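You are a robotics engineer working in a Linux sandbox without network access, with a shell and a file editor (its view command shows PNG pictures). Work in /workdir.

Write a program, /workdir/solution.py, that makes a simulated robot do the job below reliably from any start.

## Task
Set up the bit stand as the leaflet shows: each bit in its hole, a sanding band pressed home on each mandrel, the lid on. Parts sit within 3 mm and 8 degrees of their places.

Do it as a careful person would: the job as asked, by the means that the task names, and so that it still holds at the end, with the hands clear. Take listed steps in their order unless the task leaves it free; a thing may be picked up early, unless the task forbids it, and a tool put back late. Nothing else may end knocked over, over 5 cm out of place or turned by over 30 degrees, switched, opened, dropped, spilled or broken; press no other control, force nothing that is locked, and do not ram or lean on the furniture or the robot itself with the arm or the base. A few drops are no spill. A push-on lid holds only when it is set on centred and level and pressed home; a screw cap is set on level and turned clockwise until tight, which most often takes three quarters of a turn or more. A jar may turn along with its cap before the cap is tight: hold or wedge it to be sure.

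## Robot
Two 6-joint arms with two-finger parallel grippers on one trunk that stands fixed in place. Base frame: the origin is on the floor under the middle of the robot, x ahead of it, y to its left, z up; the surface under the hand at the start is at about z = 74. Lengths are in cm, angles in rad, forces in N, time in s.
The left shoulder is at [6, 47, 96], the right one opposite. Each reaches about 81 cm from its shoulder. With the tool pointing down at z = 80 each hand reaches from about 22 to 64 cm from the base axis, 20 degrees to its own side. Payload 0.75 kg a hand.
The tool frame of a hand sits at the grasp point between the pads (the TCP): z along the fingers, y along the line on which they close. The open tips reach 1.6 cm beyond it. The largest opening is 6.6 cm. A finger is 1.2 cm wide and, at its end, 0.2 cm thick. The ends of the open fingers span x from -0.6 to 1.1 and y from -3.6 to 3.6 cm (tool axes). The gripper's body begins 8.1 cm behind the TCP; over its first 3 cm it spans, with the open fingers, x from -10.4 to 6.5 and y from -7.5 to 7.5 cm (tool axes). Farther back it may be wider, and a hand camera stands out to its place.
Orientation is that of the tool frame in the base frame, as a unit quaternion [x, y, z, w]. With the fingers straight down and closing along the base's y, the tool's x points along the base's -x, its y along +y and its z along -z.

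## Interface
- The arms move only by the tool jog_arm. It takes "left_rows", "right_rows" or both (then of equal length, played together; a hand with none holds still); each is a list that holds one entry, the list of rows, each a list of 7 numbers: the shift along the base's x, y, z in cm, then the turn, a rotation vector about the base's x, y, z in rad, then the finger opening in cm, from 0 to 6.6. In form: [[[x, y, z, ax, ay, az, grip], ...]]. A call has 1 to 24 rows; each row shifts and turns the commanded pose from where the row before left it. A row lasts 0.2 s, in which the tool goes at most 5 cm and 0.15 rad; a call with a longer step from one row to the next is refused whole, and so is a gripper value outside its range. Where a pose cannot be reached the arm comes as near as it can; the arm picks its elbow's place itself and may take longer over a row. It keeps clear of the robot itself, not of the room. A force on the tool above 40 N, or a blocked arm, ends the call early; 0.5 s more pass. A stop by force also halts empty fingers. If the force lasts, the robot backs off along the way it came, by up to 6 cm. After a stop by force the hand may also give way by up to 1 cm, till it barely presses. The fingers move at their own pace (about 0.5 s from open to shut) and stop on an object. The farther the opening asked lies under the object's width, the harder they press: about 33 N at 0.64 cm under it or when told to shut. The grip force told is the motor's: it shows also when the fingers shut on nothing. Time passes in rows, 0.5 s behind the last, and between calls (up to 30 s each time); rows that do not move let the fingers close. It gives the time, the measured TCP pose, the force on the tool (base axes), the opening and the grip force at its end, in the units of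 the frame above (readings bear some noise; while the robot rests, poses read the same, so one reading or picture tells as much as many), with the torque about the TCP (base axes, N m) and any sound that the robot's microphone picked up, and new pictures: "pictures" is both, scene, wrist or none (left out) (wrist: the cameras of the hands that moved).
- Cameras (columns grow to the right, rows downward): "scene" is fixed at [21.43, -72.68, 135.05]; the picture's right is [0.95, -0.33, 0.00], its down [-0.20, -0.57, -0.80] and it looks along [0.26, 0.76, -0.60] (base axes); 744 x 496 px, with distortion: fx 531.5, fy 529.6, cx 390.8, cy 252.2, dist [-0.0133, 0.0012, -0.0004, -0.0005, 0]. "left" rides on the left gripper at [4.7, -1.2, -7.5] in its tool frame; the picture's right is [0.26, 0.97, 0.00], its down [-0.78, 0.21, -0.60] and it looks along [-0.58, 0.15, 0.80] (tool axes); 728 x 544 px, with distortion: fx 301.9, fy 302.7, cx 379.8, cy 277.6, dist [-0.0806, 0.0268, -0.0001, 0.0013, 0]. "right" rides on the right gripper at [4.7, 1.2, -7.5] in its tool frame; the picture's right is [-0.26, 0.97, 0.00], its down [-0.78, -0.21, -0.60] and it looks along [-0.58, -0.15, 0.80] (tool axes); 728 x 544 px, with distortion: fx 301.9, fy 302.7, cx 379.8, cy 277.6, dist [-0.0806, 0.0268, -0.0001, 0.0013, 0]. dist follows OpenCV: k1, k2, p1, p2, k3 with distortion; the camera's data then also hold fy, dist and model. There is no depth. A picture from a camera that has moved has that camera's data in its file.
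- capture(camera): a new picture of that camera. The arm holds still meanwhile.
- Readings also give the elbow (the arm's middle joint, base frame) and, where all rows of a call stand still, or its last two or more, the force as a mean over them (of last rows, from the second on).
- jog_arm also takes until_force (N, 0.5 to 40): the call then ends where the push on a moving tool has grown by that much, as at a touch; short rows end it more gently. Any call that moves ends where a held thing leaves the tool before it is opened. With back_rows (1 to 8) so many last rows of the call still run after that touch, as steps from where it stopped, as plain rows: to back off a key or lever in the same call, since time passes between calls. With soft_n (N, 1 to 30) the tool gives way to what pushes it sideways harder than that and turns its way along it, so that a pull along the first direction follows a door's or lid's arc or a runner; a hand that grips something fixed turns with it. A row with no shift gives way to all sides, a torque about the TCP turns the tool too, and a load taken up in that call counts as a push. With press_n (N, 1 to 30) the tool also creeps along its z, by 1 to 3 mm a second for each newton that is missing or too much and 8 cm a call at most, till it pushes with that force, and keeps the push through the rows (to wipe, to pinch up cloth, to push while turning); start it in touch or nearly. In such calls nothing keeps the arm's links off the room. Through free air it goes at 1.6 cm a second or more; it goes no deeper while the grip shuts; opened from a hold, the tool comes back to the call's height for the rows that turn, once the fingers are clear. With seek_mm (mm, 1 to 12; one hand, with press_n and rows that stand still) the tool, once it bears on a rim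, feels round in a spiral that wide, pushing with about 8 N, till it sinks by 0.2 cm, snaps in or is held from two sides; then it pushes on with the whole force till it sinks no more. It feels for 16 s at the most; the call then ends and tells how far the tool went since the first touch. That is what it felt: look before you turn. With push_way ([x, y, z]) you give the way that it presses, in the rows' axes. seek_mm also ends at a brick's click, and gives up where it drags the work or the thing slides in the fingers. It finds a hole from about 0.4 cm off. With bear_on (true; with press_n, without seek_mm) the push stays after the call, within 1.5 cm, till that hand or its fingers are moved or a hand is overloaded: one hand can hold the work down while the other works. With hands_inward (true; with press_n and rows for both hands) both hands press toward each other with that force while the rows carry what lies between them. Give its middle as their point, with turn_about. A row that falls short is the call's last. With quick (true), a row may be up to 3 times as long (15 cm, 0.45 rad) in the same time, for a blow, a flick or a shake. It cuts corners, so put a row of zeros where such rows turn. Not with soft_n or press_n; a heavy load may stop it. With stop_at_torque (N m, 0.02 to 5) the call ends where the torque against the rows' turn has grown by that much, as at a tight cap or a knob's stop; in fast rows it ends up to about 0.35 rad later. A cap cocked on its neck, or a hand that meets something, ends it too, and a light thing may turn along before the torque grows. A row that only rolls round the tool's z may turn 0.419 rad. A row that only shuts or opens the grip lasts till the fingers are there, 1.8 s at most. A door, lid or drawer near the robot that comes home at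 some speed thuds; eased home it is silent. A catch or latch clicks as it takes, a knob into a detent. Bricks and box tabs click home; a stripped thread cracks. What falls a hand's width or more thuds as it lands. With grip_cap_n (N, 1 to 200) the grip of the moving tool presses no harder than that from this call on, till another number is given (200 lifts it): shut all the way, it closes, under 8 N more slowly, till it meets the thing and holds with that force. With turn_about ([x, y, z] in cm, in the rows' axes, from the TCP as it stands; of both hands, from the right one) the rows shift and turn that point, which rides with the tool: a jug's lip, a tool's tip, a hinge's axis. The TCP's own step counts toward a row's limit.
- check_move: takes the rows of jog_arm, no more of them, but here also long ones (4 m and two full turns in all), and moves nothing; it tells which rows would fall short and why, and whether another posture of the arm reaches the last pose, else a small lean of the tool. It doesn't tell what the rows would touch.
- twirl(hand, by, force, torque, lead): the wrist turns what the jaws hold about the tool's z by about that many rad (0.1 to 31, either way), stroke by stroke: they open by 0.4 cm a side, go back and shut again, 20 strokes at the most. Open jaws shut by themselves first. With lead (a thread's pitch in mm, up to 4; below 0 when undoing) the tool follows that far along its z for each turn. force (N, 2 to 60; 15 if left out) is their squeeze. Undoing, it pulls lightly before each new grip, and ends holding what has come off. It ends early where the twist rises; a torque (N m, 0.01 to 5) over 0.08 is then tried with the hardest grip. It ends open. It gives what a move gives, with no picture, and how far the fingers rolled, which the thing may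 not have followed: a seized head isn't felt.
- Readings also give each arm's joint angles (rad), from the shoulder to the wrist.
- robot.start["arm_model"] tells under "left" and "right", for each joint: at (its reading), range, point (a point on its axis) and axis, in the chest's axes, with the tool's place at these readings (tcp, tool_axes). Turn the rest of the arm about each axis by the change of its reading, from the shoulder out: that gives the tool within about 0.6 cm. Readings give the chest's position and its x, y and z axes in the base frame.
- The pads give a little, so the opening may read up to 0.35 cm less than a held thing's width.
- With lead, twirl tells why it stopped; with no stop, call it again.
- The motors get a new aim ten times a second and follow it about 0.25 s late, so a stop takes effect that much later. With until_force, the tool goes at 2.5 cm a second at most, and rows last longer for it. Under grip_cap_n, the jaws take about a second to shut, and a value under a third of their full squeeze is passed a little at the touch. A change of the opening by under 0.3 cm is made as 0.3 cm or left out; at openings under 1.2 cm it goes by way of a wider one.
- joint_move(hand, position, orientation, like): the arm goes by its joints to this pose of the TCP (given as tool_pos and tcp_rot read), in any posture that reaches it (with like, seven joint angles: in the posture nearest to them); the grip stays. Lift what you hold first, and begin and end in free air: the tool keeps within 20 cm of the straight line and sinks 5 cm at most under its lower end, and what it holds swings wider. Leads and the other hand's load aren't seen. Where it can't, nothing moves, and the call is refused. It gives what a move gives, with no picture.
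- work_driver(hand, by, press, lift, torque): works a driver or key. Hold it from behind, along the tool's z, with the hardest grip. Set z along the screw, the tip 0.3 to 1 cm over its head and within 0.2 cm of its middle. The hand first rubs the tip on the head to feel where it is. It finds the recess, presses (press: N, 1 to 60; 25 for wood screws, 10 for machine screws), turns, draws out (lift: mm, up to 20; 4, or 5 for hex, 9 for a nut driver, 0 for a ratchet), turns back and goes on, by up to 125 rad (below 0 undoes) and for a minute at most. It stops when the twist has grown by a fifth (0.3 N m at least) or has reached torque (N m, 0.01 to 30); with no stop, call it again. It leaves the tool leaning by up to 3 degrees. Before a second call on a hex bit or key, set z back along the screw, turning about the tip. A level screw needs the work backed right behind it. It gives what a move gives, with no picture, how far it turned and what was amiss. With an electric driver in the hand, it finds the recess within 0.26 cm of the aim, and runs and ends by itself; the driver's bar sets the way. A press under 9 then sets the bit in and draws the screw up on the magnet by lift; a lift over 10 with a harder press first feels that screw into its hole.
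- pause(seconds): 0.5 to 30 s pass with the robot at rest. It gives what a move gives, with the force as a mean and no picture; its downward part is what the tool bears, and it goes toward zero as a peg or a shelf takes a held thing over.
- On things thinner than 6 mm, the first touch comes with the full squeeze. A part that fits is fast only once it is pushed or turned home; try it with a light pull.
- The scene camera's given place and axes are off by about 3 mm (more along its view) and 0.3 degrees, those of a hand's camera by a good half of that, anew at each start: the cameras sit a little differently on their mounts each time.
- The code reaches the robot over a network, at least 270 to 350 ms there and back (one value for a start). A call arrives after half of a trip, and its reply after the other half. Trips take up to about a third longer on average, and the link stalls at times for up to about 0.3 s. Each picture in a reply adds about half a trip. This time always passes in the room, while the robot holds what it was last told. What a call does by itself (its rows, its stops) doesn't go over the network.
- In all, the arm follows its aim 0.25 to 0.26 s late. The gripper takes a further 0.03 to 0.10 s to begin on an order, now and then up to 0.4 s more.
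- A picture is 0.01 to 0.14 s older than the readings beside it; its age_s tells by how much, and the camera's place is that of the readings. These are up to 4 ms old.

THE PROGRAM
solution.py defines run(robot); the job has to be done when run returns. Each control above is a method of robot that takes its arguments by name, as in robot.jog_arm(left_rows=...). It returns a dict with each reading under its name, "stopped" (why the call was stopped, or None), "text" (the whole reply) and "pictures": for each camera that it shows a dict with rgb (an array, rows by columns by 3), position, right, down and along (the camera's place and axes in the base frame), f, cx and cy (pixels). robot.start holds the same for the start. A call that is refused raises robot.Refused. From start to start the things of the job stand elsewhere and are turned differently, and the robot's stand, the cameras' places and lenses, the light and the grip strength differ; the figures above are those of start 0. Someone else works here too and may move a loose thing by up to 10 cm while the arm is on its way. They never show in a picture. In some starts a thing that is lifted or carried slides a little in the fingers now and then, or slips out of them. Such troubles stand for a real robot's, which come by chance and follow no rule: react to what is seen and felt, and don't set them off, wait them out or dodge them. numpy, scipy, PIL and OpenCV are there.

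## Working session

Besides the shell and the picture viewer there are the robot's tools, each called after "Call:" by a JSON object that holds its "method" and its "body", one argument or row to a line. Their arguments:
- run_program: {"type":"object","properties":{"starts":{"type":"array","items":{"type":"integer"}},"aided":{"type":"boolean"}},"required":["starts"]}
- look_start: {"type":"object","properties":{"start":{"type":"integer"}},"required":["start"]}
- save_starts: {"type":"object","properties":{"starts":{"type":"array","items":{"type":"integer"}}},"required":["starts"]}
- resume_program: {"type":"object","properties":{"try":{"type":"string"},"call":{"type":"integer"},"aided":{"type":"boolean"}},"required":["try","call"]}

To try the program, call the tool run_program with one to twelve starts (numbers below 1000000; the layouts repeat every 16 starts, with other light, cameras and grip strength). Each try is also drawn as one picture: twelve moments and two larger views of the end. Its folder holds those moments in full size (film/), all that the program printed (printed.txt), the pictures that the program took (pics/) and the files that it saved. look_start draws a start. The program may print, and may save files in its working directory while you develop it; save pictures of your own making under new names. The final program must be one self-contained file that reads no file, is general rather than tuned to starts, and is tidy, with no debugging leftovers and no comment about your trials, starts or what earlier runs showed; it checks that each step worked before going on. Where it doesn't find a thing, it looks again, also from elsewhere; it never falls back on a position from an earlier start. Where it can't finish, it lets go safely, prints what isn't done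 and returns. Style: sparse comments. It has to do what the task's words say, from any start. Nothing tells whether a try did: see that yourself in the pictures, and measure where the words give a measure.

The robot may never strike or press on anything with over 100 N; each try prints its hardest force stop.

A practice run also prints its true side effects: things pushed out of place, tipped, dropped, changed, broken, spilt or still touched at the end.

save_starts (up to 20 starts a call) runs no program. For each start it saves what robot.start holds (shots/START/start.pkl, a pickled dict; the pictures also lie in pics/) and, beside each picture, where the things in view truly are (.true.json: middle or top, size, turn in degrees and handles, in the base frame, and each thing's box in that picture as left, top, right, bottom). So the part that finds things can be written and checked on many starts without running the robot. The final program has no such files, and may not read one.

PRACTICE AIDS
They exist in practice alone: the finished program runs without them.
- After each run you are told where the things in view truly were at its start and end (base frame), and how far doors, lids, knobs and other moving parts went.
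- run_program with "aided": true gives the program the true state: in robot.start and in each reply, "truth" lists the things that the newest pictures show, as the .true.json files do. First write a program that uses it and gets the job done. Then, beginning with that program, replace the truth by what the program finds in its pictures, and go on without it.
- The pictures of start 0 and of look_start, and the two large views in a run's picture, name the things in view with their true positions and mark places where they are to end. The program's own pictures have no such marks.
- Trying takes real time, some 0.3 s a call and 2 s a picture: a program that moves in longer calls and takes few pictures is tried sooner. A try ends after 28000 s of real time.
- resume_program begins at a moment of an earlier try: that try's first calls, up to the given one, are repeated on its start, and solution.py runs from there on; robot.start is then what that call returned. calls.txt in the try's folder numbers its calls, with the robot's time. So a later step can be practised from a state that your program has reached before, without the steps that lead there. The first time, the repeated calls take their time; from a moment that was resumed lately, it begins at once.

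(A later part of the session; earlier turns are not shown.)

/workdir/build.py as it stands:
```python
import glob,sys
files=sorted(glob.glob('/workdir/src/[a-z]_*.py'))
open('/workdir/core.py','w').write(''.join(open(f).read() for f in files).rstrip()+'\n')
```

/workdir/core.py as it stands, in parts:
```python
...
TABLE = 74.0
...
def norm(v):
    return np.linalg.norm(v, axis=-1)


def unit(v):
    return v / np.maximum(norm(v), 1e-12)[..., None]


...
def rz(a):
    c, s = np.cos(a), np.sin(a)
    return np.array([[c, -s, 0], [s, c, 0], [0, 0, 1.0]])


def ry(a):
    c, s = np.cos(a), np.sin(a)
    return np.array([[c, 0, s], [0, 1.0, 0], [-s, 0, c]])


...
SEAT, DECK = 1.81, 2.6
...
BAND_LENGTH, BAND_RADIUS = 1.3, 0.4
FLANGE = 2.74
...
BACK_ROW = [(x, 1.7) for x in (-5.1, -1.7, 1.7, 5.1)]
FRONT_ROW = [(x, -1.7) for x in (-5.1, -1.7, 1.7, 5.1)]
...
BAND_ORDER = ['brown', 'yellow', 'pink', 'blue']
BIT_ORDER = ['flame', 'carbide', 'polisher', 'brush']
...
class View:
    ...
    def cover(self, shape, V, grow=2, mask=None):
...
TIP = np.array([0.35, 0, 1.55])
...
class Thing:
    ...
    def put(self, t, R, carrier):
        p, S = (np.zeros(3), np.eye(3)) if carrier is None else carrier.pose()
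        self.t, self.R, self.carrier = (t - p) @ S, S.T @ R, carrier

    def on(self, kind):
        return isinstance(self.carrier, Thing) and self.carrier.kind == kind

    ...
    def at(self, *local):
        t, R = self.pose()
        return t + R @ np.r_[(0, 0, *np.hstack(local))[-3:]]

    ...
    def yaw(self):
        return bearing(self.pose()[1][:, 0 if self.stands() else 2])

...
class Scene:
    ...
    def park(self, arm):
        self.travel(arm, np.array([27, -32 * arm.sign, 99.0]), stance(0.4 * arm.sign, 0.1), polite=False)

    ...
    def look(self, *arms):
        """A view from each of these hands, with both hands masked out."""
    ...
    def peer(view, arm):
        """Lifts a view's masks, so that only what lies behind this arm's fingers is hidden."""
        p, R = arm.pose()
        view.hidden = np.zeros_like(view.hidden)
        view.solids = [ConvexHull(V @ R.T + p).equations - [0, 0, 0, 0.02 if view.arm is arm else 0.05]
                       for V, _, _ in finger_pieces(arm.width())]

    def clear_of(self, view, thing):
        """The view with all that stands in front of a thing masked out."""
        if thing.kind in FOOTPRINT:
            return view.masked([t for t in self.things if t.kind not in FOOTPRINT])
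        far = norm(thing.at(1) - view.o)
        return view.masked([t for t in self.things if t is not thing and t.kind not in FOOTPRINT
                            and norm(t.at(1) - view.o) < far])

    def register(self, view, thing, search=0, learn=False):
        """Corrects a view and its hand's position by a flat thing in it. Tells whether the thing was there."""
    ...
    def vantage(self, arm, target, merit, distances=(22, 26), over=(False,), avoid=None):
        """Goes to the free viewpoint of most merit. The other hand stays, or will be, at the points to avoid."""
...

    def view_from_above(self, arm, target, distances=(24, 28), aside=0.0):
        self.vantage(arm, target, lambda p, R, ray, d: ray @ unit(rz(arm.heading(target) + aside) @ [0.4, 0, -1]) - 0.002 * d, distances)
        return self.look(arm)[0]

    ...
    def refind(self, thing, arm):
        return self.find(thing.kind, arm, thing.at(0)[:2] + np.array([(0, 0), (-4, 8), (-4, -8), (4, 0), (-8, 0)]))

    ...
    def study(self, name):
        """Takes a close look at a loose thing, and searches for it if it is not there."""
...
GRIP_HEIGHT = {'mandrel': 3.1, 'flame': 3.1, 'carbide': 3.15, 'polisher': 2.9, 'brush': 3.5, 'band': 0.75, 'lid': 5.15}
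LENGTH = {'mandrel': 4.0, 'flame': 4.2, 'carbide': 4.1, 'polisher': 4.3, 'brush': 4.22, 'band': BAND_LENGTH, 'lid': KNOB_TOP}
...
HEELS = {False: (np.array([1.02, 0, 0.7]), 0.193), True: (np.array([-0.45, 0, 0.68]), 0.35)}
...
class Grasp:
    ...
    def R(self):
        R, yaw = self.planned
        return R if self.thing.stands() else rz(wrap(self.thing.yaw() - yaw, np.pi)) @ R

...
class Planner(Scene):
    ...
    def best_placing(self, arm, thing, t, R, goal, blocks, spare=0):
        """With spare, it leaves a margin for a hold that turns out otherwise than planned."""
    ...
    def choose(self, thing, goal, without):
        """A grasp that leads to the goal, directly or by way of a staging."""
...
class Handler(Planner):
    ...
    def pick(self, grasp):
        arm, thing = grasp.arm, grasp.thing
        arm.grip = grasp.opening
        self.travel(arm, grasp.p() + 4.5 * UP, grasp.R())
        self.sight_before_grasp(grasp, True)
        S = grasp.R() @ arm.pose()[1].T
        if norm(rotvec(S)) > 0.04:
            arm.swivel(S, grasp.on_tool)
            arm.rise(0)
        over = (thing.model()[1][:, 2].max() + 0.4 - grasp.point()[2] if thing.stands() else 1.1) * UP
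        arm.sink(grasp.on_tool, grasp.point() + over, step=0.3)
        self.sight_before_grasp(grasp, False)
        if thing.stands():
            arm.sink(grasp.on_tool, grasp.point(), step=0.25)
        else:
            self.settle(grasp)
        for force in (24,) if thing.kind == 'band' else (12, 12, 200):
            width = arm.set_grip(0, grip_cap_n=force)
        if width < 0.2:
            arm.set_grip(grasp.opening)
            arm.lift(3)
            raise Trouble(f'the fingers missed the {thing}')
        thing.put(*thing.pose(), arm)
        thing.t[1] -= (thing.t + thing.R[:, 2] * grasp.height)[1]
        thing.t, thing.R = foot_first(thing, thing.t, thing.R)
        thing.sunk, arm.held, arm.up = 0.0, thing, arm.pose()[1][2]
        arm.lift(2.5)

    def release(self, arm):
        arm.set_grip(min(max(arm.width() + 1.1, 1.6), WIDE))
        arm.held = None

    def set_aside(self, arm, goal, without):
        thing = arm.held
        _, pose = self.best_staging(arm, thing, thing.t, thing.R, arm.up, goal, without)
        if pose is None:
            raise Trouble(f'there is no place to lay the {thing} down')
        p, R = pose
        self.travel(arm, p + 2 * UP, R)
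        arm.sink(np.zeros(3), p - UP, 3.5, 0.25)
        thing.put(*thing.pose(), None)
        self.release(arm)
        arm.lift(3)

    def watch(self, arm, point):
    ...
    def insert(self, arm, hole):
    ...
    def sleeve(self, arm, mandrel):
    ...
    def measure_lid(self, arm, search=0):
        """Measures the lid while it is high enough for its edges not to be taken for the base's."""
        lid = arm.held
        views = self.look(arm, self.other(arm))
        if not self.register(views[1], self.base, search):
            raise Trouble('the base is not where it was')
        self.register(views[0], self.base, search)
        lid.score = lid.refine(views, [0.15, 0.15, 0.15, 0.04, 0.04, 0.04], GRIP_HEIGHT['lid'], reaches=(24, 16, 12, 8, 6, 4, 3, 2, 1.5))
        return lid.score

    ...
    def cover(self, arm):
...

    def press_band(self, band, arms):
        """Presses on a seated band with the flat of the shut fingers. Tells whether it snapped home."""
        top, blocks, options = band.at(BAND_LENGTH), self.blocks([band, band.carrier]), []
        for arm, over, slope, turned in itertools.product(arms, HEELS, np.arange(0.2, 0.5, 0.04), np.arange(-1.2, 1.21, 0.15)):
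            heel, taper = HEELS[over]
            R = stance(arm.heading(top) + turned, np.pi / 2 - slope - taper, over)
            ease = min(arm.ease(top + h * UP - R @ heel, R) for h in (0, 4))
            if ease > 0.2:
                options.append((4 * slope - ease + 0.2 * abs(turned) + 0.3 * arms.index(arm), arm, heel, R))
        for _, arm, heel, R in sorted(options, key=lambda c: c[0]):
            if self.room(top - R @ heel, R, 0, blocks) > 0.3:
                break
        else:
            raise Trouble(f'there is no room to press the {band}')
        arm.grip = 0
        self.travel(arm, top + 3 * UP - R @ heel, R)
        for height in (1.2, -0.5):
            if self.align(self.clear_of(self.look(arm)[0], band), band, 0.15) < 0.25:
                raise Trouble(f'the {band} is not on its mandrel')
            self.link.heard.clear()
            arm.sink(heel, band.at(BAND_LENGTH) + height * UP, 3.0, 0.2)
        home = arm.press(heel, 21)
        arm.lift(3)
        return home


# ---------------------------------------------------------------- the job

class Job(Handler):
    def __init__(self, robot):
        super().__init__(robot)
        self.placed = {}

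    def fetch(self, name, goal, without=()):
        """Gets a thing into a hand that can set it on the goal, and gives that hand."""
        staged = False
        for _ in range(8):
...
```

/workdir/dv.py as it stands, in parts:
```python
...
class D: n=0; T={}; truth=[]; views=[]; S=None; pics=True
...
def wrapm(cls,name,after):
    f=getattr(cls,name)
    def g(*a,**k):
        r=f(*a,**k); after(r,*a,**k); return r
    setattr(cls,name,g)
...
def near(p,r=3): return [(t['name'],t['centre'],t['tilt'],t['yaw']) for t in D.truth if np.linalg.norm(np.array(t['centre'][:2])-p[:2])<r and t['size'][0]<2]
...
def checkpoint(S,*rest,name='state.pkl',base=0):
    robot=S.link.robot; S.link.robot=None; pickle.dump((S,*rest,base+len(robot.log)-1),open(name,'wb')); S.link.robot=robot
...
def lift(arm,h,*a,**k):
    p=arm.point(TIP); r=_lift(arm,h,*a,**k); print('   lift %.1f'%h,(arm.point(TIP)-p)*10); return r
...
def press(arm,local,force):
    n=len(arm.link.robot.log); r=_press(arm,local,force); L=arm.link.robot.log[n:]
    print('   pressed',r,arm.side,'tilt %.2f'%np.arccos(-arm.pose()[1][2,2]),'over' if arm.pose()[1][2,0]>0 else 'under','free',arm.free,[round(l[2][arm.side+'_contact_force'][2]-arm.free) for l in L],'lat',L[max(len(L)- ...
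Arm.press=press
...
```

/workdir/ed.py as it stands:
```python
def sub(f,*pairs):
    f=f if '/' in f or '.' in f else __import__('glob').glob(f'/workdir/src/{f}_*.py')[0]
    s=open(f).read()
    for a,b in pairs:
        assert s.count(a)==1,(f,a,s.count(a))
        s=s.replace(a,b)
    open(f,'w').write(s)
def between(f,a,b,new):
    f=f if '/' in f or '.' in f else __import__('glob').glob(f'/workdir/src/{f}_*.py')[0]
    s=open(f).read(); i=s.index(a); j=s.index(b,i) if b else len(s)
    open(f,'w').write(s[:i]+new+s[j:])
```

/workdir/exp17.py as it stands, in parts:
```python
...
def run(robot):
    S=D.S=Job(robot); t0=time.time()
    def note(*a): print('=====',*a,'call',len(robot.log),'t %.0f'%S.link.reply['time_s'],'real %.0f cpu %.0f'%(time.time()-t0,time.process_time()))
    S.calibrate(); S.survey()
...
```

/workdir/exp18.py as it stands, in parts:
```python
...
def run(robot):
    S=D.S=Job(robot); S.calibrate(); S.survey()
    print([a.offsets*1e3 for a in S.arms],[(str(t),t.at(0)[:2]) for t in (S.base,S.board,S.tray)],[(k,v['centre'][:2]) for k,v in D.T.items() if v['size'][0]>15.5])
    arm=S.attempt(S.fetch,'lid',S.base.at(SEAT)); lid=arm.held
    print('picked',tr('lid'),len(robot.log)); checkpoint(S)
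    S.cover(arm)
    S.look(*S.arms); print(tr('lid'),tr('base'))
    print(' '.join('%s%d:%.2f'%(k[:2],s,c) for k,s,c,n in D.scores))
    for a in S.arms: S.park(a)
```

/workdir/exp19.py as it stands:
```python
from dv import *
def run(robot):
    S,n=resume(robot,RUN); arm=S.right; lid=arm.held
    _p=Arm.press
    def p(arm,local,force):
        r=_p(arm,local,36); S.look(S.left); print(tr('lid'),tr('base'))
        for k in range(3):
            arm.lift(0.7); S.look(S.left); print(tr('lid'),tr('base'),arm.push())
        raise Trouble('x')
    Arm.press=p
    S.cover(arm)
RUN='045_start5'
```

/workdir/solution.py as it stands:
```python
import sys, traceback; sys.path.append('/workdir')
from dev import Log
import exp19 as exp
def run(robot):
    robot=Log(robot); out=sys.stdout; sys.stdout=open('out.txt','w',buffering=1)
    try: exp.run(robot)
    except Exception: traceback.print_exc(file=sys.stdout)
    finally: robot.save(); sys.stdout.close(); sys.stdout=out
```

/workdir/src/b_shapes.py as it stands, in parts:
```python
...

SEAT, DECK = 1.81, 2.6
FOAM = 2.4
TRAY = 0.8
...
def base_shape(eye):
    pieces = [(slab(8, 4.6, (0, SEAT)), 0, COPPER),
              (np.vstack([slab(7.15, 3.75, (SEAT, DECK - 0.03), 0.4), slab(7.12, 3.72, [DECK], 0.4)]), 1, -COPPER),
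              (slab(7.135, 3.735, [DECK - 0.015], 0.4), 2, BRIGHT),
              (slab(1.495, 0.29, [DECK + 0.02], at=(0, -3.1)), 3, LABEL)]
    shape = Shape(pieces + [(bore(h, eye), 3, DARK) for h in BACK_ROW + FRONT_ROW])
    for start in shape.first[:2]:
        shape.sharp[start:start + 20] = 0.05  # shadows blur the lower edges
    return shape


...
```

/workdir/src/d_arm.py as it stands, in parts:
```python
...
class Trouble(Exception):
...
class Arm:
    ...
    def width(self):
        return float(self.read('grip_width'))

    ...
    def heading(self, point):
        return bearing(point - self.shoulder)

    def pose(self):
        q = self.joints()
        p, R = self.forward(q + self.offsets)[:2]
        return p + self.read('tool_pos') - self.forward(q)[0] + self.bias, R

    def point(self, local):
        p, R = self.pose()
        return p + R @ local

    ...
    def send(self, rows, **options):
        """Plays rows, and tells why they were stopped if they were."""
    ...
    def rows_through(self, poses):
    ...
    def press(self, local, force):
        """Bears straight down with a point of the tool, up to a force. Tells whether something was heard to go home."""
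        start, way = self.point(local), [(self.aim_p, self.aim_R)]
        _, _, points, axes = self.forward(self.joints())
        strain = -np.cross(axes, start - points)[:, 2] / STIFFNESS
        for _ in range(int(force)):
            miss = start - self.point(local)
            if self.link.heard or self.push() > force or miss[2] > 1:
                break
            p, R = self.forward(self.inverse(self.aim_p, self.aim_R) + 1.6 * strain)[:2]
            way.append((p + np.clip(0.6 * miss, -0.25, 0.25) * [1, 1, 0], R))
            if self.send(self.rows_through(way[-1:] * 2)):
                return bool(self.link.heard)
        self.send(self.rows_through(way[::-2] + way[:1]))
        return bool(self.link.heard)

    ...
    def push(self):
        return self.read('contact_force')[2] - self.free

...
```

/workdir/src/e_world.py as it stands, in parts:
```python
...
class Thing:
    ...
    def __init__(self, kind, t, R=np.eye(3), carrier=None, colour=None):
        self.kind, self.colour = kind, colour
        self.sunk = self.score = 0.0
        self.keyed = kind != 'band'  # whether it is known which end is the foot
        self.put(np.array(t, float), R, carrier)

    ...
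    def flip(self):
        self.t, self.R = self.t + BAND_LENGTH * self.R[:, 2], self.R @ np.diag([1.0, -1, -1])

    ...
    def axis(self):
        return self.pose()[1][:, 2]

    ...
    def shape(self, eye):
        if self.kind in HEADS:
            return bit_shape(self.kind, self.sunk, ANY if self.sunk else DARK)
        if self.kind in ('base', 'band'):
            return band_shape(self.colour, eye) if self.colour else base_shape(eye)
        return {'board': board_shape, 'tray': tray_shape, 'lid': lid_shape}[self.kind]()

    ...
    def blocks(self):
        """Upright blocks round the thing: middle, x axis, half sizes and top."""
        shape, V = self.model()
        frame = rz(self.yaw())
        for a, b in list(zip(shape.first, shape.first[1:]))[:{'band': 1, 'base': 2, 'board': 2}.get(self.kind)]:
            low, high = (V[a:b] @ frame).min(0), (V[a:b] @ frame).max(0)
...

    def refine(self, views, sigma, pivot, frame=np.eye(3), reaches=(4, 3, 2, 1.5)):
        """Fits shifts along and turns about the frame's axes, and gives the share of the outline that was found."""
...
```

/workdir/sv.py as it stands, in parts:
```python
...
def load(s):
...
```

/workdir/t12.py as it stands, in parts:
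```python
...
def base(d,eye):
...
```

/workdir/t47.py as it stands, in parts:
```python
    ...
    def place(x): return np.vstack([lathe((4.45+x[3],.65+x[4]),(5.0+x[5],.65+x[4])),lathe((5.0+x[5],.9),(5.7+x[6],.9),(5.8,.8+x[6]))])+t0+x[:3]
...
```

```bash
cd /workdir && cat runs/046_start5/out.txt | sed 's/array//g; s/np.float64//g; s/  */ /g' | cut -c1-250 | head -30; grep -n "resumed\|cannot" runs/046_start5/calls.txt | head -3; tail -5 runs/046_start5/calls.txt | cut -c1-200; python - <<'E'
import pickle
L=pickle.load(open('runs/046_start5/log.pkl','rb'))
for l in L:
    if l[2].get('truth') and l[1].get('pictures'):
        print([(x['name'][-4:],x['foot_top_z']) for x in l[2]['truth'] if 'lid' in x['name'] or 'base' in x['name']])
print(L[-3][2]['text'][:600])
E
```

```text
 lid 0.57 rel [ 0.18 -0.23 8.94] turn [-9.16 -8.04 0.62] true (([ 0.1, -0.3, 9. ]), 1, -1.0)
 lift 1.0 [-0.49 0.43 5.55]
 lift 0.3 [0.88 1.6 8.41]
 lift -0.1 [1.03 1.54 2.73]
 sink True [-1.51 -0.42 -2.29] push -3.8 calls 5
 lid 0.57 rel [-0.13 -0.05 7.19] turn [ 2.73 -6.29 -1.85] true (([-0.2, -0.1, 7.2]), 1, -1.0)
 sink True [ 0.33 -2.19 -1.9 ] push 0.4 calls 21
 sink True [-0.2 -0.01 -1.07] push 1.3 calls 5
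 sink False [1.81 1.3 5.64] push 8.8 calls 5
 pressed False right tilt 0.62 under free 0.5 [8, 12, 12, 14, 15, 16, 19, 18, 20, 21, 22, 23, 26, 26, 28, 32, 32, 38, -5] lat [-4.7, -6.7]
[([50.1, 4.4, 83.6], 5, -34.0)] [([48.3, 2.5, 75.3], 0, -34.0)]
 lift 0.7 [ 3.89 4.55 22.07]
[([50.5, 4.9, 85.9], 7, -34.0)] [([48.3, 2.5, 75.3], 0, -34.0)] -6.3
 lift 0.7 [ 3.03 5.85 21.93]
[([50.9, 5.5, 88.2], 8, -34.0)] [([48.3, 2.5, 75.3], 0, -34.0)] -4.9
 lift 0.7 [ 3.09 4.16 25.26]
[([51.2, 5.9, 90.8], 9, -34.0)] [([48.3, 2.5, 75.3], 0, -34.0)] -4.4
Traceback (most recent call last):
 File "solution.py", line 6, in run
 try: exp.run(robot)
 ~~~~~~~^^^^^^^
 File "/workdir/exp19.py", line 11, in run
 S.cover(arm)
 ~~~~~~~^^^^^
 File "/workdir/core.py", line 1628, in cover
 arm.press(lid.t + GRIP_HEIGHT['lid'] * lid.R[:, 2], 21)
 ~~~~~~~~~^^^^^^^^^^^^^^^^^^^^^^^^^^^^^^^^^^^^^^^^^^^^^^
 File "/workdir/exp19.py", line 9, in p
 raise Trouble('x')
core.Trouble: x
173 410.7 s jog_arm
174 412.5 s jog_arm
175 413.5 s jog_arm
176 415.2 s jog_arm
177 416.4 s jog_arm
[('base', [74.0, 76.6]), (' lid', [81.3, 87.2])]
[('base', [74.0, 76.6]), (' lid', [79.5, 85.5])]
[('base', [74.0, 76.6]), (' lid', [80.2, 86.9])]
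[('base', [74.0, 76.6]), (' lid', [82.4, 89.4])]
[('base', [74.0, 76.6]), (' lid', [84.6, 91.7])]
[('base', [74.0, 76.6]), (' lid', [87.1, 94.4])]
time_s: 413.5
left_tool_pos: [35.22, 11.53, 90.02]
left_tcp_rot: [-0.002, 0.926, 0.01, 0.376]
left_contact_force: [-1.3, -0.1, -0.5]
left_mean force: [-0.23, 0.26, 0.07]
left_ft_torque: [-0.04, 0.0, -0.03]
left_grip_width: 6.6
left_grasp_force: 0.1
left_joint angles: [1.168, 0.323, 0.0, 1.901, -1.0, 0.88, 1.827]
left_elbow: [11.91, 33.02, 122.6]
right_tool_pos: [50.37, 4.64, 90.85]
right_tcp_rot: [-0.385, 0.866, 0.115, 0.299]
right_contact_force: [1.3, 1.0, -4.4]
right_mean force: [0.8, 1.53, -5.08]
right_ft_torque: [0.03, -0.1, 0.05]
right_grip_width: 1.69
right_grasp_force: 22.1
right_joint 
```

```bash
cd /workdir && python - <<'E'
import pickle,numpy as np
L=pickle.load(open('runs/046_start5/log.pkl','rb'))
np.set_printoptions(precision=2,suppress=True,linewidth=200)
cum=np.zeros(3)
for l in L[-28:-6]:
    r=l[2]; rows=np.array(l[1].get('right_rows',[[[0]*7]])[0]); cum+=rows[:,:3].sum(0)
    print(cum,np.array(r['right_tool_pos']),r['right_contact_force'],[x for x in r['text'].split('\n') if not x.startswith(('left','right','time','chest'))][:2])
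E
```

```text
[-0.02 -0.05 -0.15] [47.96  1.93 82.15] [-0.8, 0.4, 4.4] []
[-0.13 -0.07 -0.3 ] [48.    1.92 82.07] [2.3, 2.0, 9.3] []
[-0.22 -0.19 -0.7 ] [48.    1.92 82.07] [-0.7, 0.3, 9.0] []
[-0.33 -0.31 -1.1 ] [48.    1.92 82.07] [-0.6, -1.3, 12.0] []
[-0.43 -0.44 -1.49] [48.    1.92 82.07] [2.9, 2.9, 12.4] []
[-0.54 -0.57 -1.89] [48.    1.92 82.07] [-1.9, -3.8, 14.8] []
[-0.65 -0.7  -2.28] [48.    1.91 82.07] [1.1, -0.6, 15.5] []
[-0.76 -0.82 -2.67] [48.01  1.91 82.07] [1.2, 1.5, 16.6] []
[-0.88 -0.95 -3.06] [48.01  1.9  82.07] [1.6, 1.8, 19.4] []
[-1.   -1.08 -3.45] [47.99  1.87 82.02] [-2.9, -2.5, 18.5] []
[-1.11 -1.19 -3.83] [47.99  1.87 82.01] [-1.5, -1.1, 20.2] []
[-1.22 -1.3  -4.22] [47.99  1.86 81.99] [0.7, -0.4, 21.6] []
[-1.33 -1.41 -4.6 ] [47.98  1.86 81.82] [1.9, 2.3, 23.0] []
[-1.44 -1.52 -4.99] [47.97  1.83 81.71] [3.3, 2.8, 23.7] []
[-1.55 -1.61 -5.37] [47.98  1.82 81.71] [-0.7, -2.1, 26.6] []
[-1.67 -1.69 -5.75] [47.98  1.82 81.71] [-4.0, -6.5, 26.6] []
[-1.78 -1.78 -6.13] [47.98  1.82 81.7 ] [-1.9, -2.5, 28.4] []
[-1.89 -1.87 -6.5 ] [47.99  1.82 81.69] [-5.9, -8.0, 32.5] []
[-2.01 -1.96 -6.88] [47.99  1.82 81.69] [-6.9, -9.5, 32.4] []
[-2.13 -2.05 -7.25] [48.    1.82 81.68] [-4.7, -6.7, 38.4] []
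[-0.13 -0.07 -0.3 ] [49.62  3.6  86.26] [2.3, 3.6, -4.4] []
[-0.13 -0.07 -0.3 ] [49.64  3.64 86.33] [3.1, 3.0, -4.5] []
```

```bash
cd /workdir && python - <<'E'
import pickle,numpy as np,glob
np.set_printoptions(precision=2,suppress=True,linewidth=200)
for f in sorted(glob.glob('runs/045*/log.pkl')):
    L=pickle.load(open(f,'rb')); print(f)
    k=max(range(1,len(L)),key=lambda k:L[k][2]['right_contact_force'][2])
    for j in (k-11,k,k+1,k+2):
        l=L[j];r=l[2]; rows=np.array(l[1].get('right_rows',[[[0]*7]])[0])
        print('  ',len(rows),rows[:,:3].sum(0),np.array(r['right_tool_pos']),r['right_contact_force'])
E
```

```text
runs/045_start0/log.pkl
   1 [-0.01  0.01 -0.15] [51.51  3.63 82.33] [-2.7, -3.2, 5.2]
   2 [-0.16 -0.15 -0.43] [51.54  3.65 82.24] [3.7, 3.1, 22.5]
   7 [1.62 1.59 4.82] [51.52  3.68 82.24] [-7.5, -7.9, 5.1]
   3 [0. 0. 0.] [51.51  3.7  82.26] [0.7, 2.3, -0.4]
runs/045_start10/log.pkl
   1 [ 0.07 -0.07 -0.15] [51.32  3.41 82.24] [-5.6, -7.2, 6.0]
   2 [-0.23 -0.1  -0.43] [51.52  3.27 82.05] [9.3, 8.5, 24.3]
   7 [2.26 1.12 4.84] [51.49  3.31 82.06] [-4.6, -5.9, 3.8]
   3 [0. 0. 0.] [51.44  3.29 82.01] [-1.1, -2.1, 0.5]
runs/045_start2/log.pkl
   1 [-0.   -0.01  0.  ] [52.53  8.48 82.35] [-1.4, -2.3, 1.8]
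   2 [-0.18 -0.04 -0.51] [52.67  8.33 81.87] [-4.2, -6.2, 19.5]
   5 [1.13 0.5  3.61] [52.64  8.36 81.87] [-1.5, -2.8, 2.7]
   3 [0. 0. 0.] [52.64  8.38 81.86] [-0.2, 0.5, 0.4]
runs/045_start5/log.pkl
   1 [-0.02  0.   -0.15] [47.97  1.91 82.11] [-2.2, -2.4, 4.9]
   2 [-0.17 -0.15 -0.39] [48.06  1.91 81.87] [4.8, 4.4, 23.8]
   7 [1.28 1.34 3.93] [48.04  1.95 81.86] [-5.8, -6.4, 2.5]
   3 [0. 0. 0.] [47.97  1.87 81.68] [-4.9, -5.2, 2.6]
```

```bash
cd /workdir && python - <<'E'
import pickle,numpy as np,glob
for f in sorted(glob.glob('runs/045*/log.pkl')):
    L=pickle.load(open(f,'rb'))
    l=[l for l in L if l[1].get('pictures')][-1]
    print([(x['name'][-4:],x['foot_top_z'],x.get('moves')) for x in l[2]['truth'] if 'lid' in x['name'] or 'base' in x['name']])
E
python - <<'E'
import cv2
im=cv2.imread('/workdir/runs/045_start5/film.png'); print(im.shape)
h,w=im.shape[:2]; cv2.imwrite('/workdir/v/a.png',im[int(h*0.55):])
E
```

```text
[('base', [74.0, 76.6], None), (' lid', [75.9, 81.7], None)]
[('base', [74.0, 76.6], None), (' lid', [75.9, 81.7], None)]
[('base', [74.0, 76.6], None), (' lid', [75.9, 81.7], None)]
[('base', [74.0, 76.6], None), (' lid', [75.9, 81.7], None)]
(1000, 1280, 3)
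```

View /workdir/v/a.png

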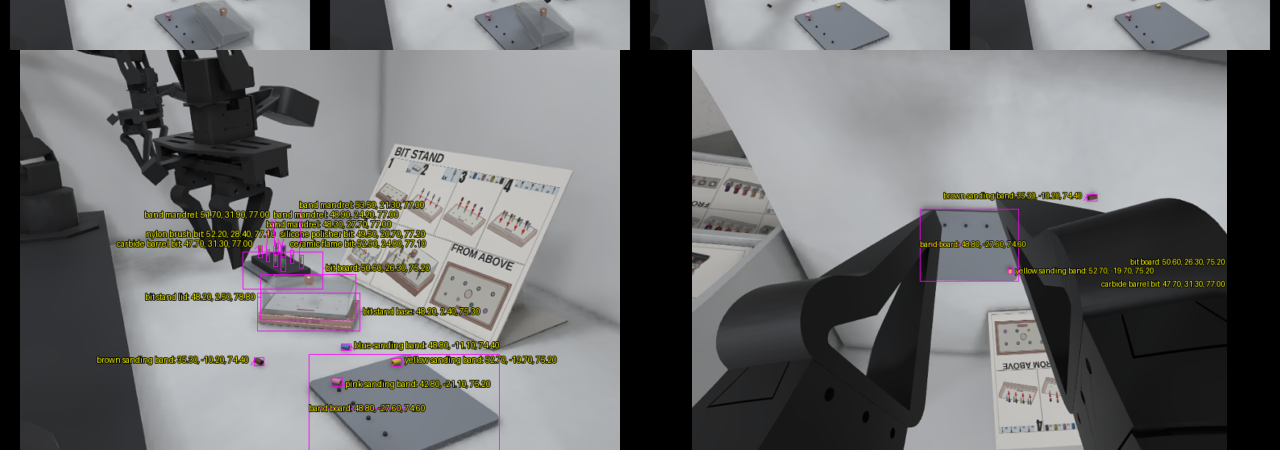

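```bash
cd /workdir && cat > p2.py <<'E'
from ed import *
sub('b',("SEAT, DECK = 1.81, 2.6\n","RIM, SEAT, DECK = 1.81, 1.9, 2.6\n"),("(0, SEAT)","(0, RIM)"),("(SEAT, DECK - 0.03)","(RIM, DECK - 0.03)"))
sub('d',("""        self.send(self.rows_through(way[::-2] + way[:1]))
""","""        for pose in way[::-3] + way[:1]:
            if self.push() < 3 or self.send(self.rows_through([pose])):
                break
"""),
("""Tells whether something was heard to go home.""","""Ends early when something is heard to go home."""),
("""            if self.send(self.rows_through(way[-1:] * 2)):
                return bool(self.link.heard)
""","""            if self.send(self.rows_through(way[-1:] * 2)):
                return
"""),
("""                break
        return bool(self.link.heard)
""","""                break
"""))
sub('e',("        self.kind, self.colour = kind, colour\n","        self.kind, self.colour, self.name = kind, colour, colour or kind\n"))
sub('h',("""        thing.sunk, arm.held, arm.up = 0.0, thing, arm.pose()[1][2]
        arm.lift(2.5)
""","""        thing.sunk, arm.held, arm.up = 0.0, thing, arm.pose()[1][2]
        if self.loose.get(thing.name) is thing:
            del self.loose[thing.name]
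        arm.lift(2.5)
        self.check_hold(arm)

    @staticmethod
    def check_hold(arm):
        if arm.width() < 0.15:
            raise Trouble(f'the {arm.held} has slipped out of the fingers')
"""),
("""        thing.put(*thing.pose(), None)
        self.release(arm)
""","""        thing.put(*thing.pose(), None)
        self.loose[thing.name] = thing
        self.release(arm)
"""),
("""        thing = arm.held
        for view in views:
            self.peer(view, arm)
""","""        thing = arm.held
        self.check_hold(arm)
        for view in views:
            self.peer(view, arm)
"""),
("""        self.register(views[0], self.base, search)
""","""        self.register(views[0], self.base, search)
        self.check_hold(arm)
"""),
("""        arm.press(lid.t + GRIP_HEIGHT['lid'] * lid.R[:, 2], 21)
""","""        arm.press(lid.t + GRIP_HEIGHT['lid'] * lid.R[:, 2], 12)
"""),
("""        home = arm.press(heel, 21)
        arm.lift(3)
        return home
""","""        arm.press(heel, 21)
        home, miss = bool(self.link.heard), arm.point(heel) - band.at(BAND_LENGTH)
        arm.lift(3)
        if not home and (miss[2] < -0.6 or norm(miss[:2]) > 0.5):
            raise Trouble(f'the fingers slid off the {band}')
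        return home
"""))
between('i',"class Job",None,'''PLAN = ([('mandrel', hole) for hole in BACK_ROW] + list(zip(BAND_ORDER, BACK_ROW)) + list(zip(BIT_ORDER, FRONT_ROW))
        + [('lid', None)])


class Job(Handler):
    def __init__(self, robot):
        super().__init__(robot)
        self.done = {}

    def source(self, name):
        """The thing to pick up next: a loose one before one that stands in a holder."""
        stock = [t for t in self.things if t.name == name and (t.on('board') and t.sunk or t.on('mandrel') or t.kind == 'lid' and t.on('base'))]
        return stock[0] if stock and name not in self.loose else self.study(name)

    def fetch(self, name, goal, without=()):
        """Gets a thing into a hand that can set it on the goal, and gives that hand."""
        staged = False
        for _ in range(8):
            arm = next((arm for arm in self.arms if arm.held), None)
            if arm is None:
                grasp = self.choose(self.source(name), goal, without)
                self.pick(grasp)
                staged = grasp.staged
            elif not staged and self.best_placing(arm, arm.held, arm.held.t, arm.held.R, goal, self.blocks(without)):
                return arm
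            else:
                self.set_aside(arm, goal, without)
        raise Trouble(f'no hand gets a fit hold of the {name}')

    def shown(self, thing, views):
        """How much of a thing's outline is found at its place."""
        probe = copy.copy(thing)
        views = [self.clear_of(view, thing) for view in views]
        return max(probe.refine([view], [0.03, 0.03, 0.02, 0.02, 0.02, 0], 0.8, reaches=(2, 1.5, 1.5)) for view in views)

    def confirm(self, thing):
        """Looks whether a thing is in its place on the stand: first as the hands are, then from elsewhere."""
        for aside in (None, 0.6, -0.6):
            arms = [arm for arm in self.arms if not arm.held]
            if aside is not None:
                arms = [min(arms, key=lambda arm: norm(thing.at(0) - arm.shoulder))]
                self.view_from(arms[0], thing.at(LENGTH[thing.kind] / 2 + thing.sunk / 2), (19, 22, 26), aside, 1.0)
            views = [view for view in self.look(*arms) if self.register(view, self.base)]
            if views and self.shown(thing, views) > 0.5:
                return True
            if aside is not None and not views:
                self.refind(self.base, arms[0])
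        return False

    def mislay(self, thing):
        """Notes that a thing is not where it should be, and so lies about somewhere near."""
        self.done = {step: t for step, t in self.done.items() if t is not thing}
        thing.put(np.r_[thing.at(0)[:2], TABLE], ry(np.pi / 2) if thing.kind != 'lid' else rz(thing.yaw()), None)
        thing.sunk, thing.keyed = 0.0, thing.kind != 'band'
        self.loose[thing.name] = thing

    def put_bit(self, kind, hole):
        arm = self.fetch(kind, self.base.at(hole, DECK - 1.2))
        bit = arm.held
        self.insert(arm, hole)
        return bit

    def put_band(self, colour, hole):
        mandrel = self.done['mandrel', hole]
        for _ in range(4):
            band = next((t for t in self.things if t.carrier is mandrel and t.axis()[2] > 0), None)
            if band is None:
                arm = self.fetch(colour, mandrel.at(FLANGE - 0.15), [mandrel])
                band = arm.held
                self.sleeve(arm, mandrel)
            if not self.confirm(band):
                self.mislay(band)
            elif self.press_band(band):
                return band
            else:
                band.flip()  # it only snaps on with one end first
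                band.keyed = True
        raise Trouble(f'the {colour} band does not go home')

    def put_lid(self):
        arm = self.fetch('lid', self.base.at(SEAT))
        lid = arm.held
        self.cover(arm)
        return lid

    def do(self, step):
        name, hole = step
        if step not in self.done:
            self.done[step] = (self.put_lid() if name == 'lid' else self.put_band(name, hole) if name in BAND_ORDER
                               else self.put_bit(name, hole))
        if not self.confirm(self.done[step]):
            self.mislay(self.done[step])
            raise Trouble(f'the {name} is not in its place')

    def recover(self):
        """Gets the hands clear, and finds out anew where the holders are."""
        for arm in self.arms:
            if arm.held and arm.width() < 0.15:
                self.mislay(arm.held)
                arm.held = None
            if arm.point(TIP)[2] < TABLE + 9:
                arm.lift(4)
            if arm.held:
                self.park(arm)
        free = [arm for arm in self.arms if not arm.held]
        if self.surveyed:
            self.refind(self.base, free[0])
            if self.left in free and any(t.on('board') for t in self.things):
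                self.refind(self.board, self.left)
            if self.right in free and self.loose:
                with contextlib.suppress(Trouble):
                    self.refind(self.tray, self.right)

    def attempt(self, action, *arguments):
        for k in range(8):
            try:
                if k:
                    self.recover()
                return action(*arguments)
            except Trouble as trouble:
                print(f'Trying again: {trouble}.')
                last = trouble
        raise last

    def audit(self):
        for thing in list(self.done.values()):
            if not self.confirm(thing):
                self.mislay(thing)

    def work(self):
        self.attempt(self.calibrate)
        self.attempt(self.survey)
        for _ in range(len(PLAN) + 6):
            if len(self.done) == len(PLAN) - 1:
                self.attempt(self.audit)
            step = next((step for step in PLAN if step not in self.done), None)
            if step is None:
                return
            self.attempt(self.do, step)

    def leave(self):
        """Sets down what is still held, and takes the hands away."""
        for arm in self.arms:
            with contextlib.suppress(Trouble):
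                if arm.point(TIP)[2] < TABLE + 9:
                    arm.lift(4)
                if arm.held and arm.width() > 0.15:
                    self.set_aside(arm, self.base.at(DECK), [])
        for arm in self.arms:
            with contextlib.suppress(Trouble):
                self.park(arm)


def run(robot):
    job = Job(robot)
    try:
        job.work()
    except Trouble as trouble:
        print(f'Stopping: {trouble}.')
    job.leave()
    undone = [name for name, hole in PLAN if (name, hole) not in job.done]
    print(f'Not done: {", ".join(undone)}.' if undone else 'The bit stand is set up.')
''')
sub('h',("    def press_band(self, band, arms):","    def press_band(self, band):"),
("itertools.product(arms, HEELS,","itertools.product(self.arms, HEELS,"),
(" + 0.3 * arms.index(arm), arm, heel, R))"," + 0.01 * norm(arm.point(TIP) - top), arm, heel, R))"))
sub('g',('''    def view_from_above(self, arm, target, distances=(24, 28), aside=0.0):
        self.vantage(arm, target, lambda p, R, ray, d: ray @ unit(rz(arm.heading(target) + aside) @ [0.4, 0, -1]) - 0.002 * d, distances)
''','''    def view_from(self, arm, target, distances, aside, slant):
        best = unit(rz(arm.heading(target) + aside) @ [slant, 0, -1])
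        self.vantage(arm, target, lambda p, R, ray, distance: ray @ best - 0.002 * distance, distances)

    def view_from_above(self, arm, target, distances=(24, 28), aside=0.0):
        self.view_from(arm, target, distances, aside, 0.4)
'''))
E
python p2.py && python build.py && cat >> dv.py <<'E'
def shown(r,S,thing,views):
    print('   shown',thing,'%.2f'%r,'#%d'%D.n)
wrapm(Job,'shown',shown)
E
python - <<'E'
from ed import *
sub('/workdir/dv.py',("""    print('   pressed',r,""","""    print('   pressed',bool(arm.link.heard),"""))
E
cat > exp20.py <<'E'
from dv import *
def run(robot):
    t0=time.time(); _do=Job.do
    def do(S,step):
        D.S=S; print('=====',step[0],'call',len(robot.log),'t %.0f'%S.link.reply['time_s'],'real %.0f cpu %.0f'%(time.time()-t0,time.process_time()))
        if not any(a.held for a in S.arms): checkpoint(S,name='s%02d.pkl'%PLAN.index(step))
        return _do(S,step)
    Job.do=do
    try: core.run(robot)
    finally:
        Job.do=_do
        print('   scores',' '.join('%s%d:%.2f'%(k[:2],s,c) for k,s,c,n in D.scores if c<0.5))
E
cat > sm.sh <<'E'
for r in runs/$1*; do echo "## $r"; grep -vE "^   (refine|lift|sink|grip|chose|SOUND|align|shown|lid|pressed True|scores)|^=====" $r/out.txt | sed 's/array//g; s/np.float64//g; s/  */ /g' | cut -c1-${2:-170} | tail -${3:-25}; grep "=====" $r/out.txt | tail -1; done
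E
sed -i 's/import exp19/import exp20/' solution.py; python -c "import exp20"; rm -rf runs/0[0-3]* runs/04[0-3]*/log.pkl; df -h . | tail -1
```

```text
/dev/vda        252G  3.1G   79G   4% /
```

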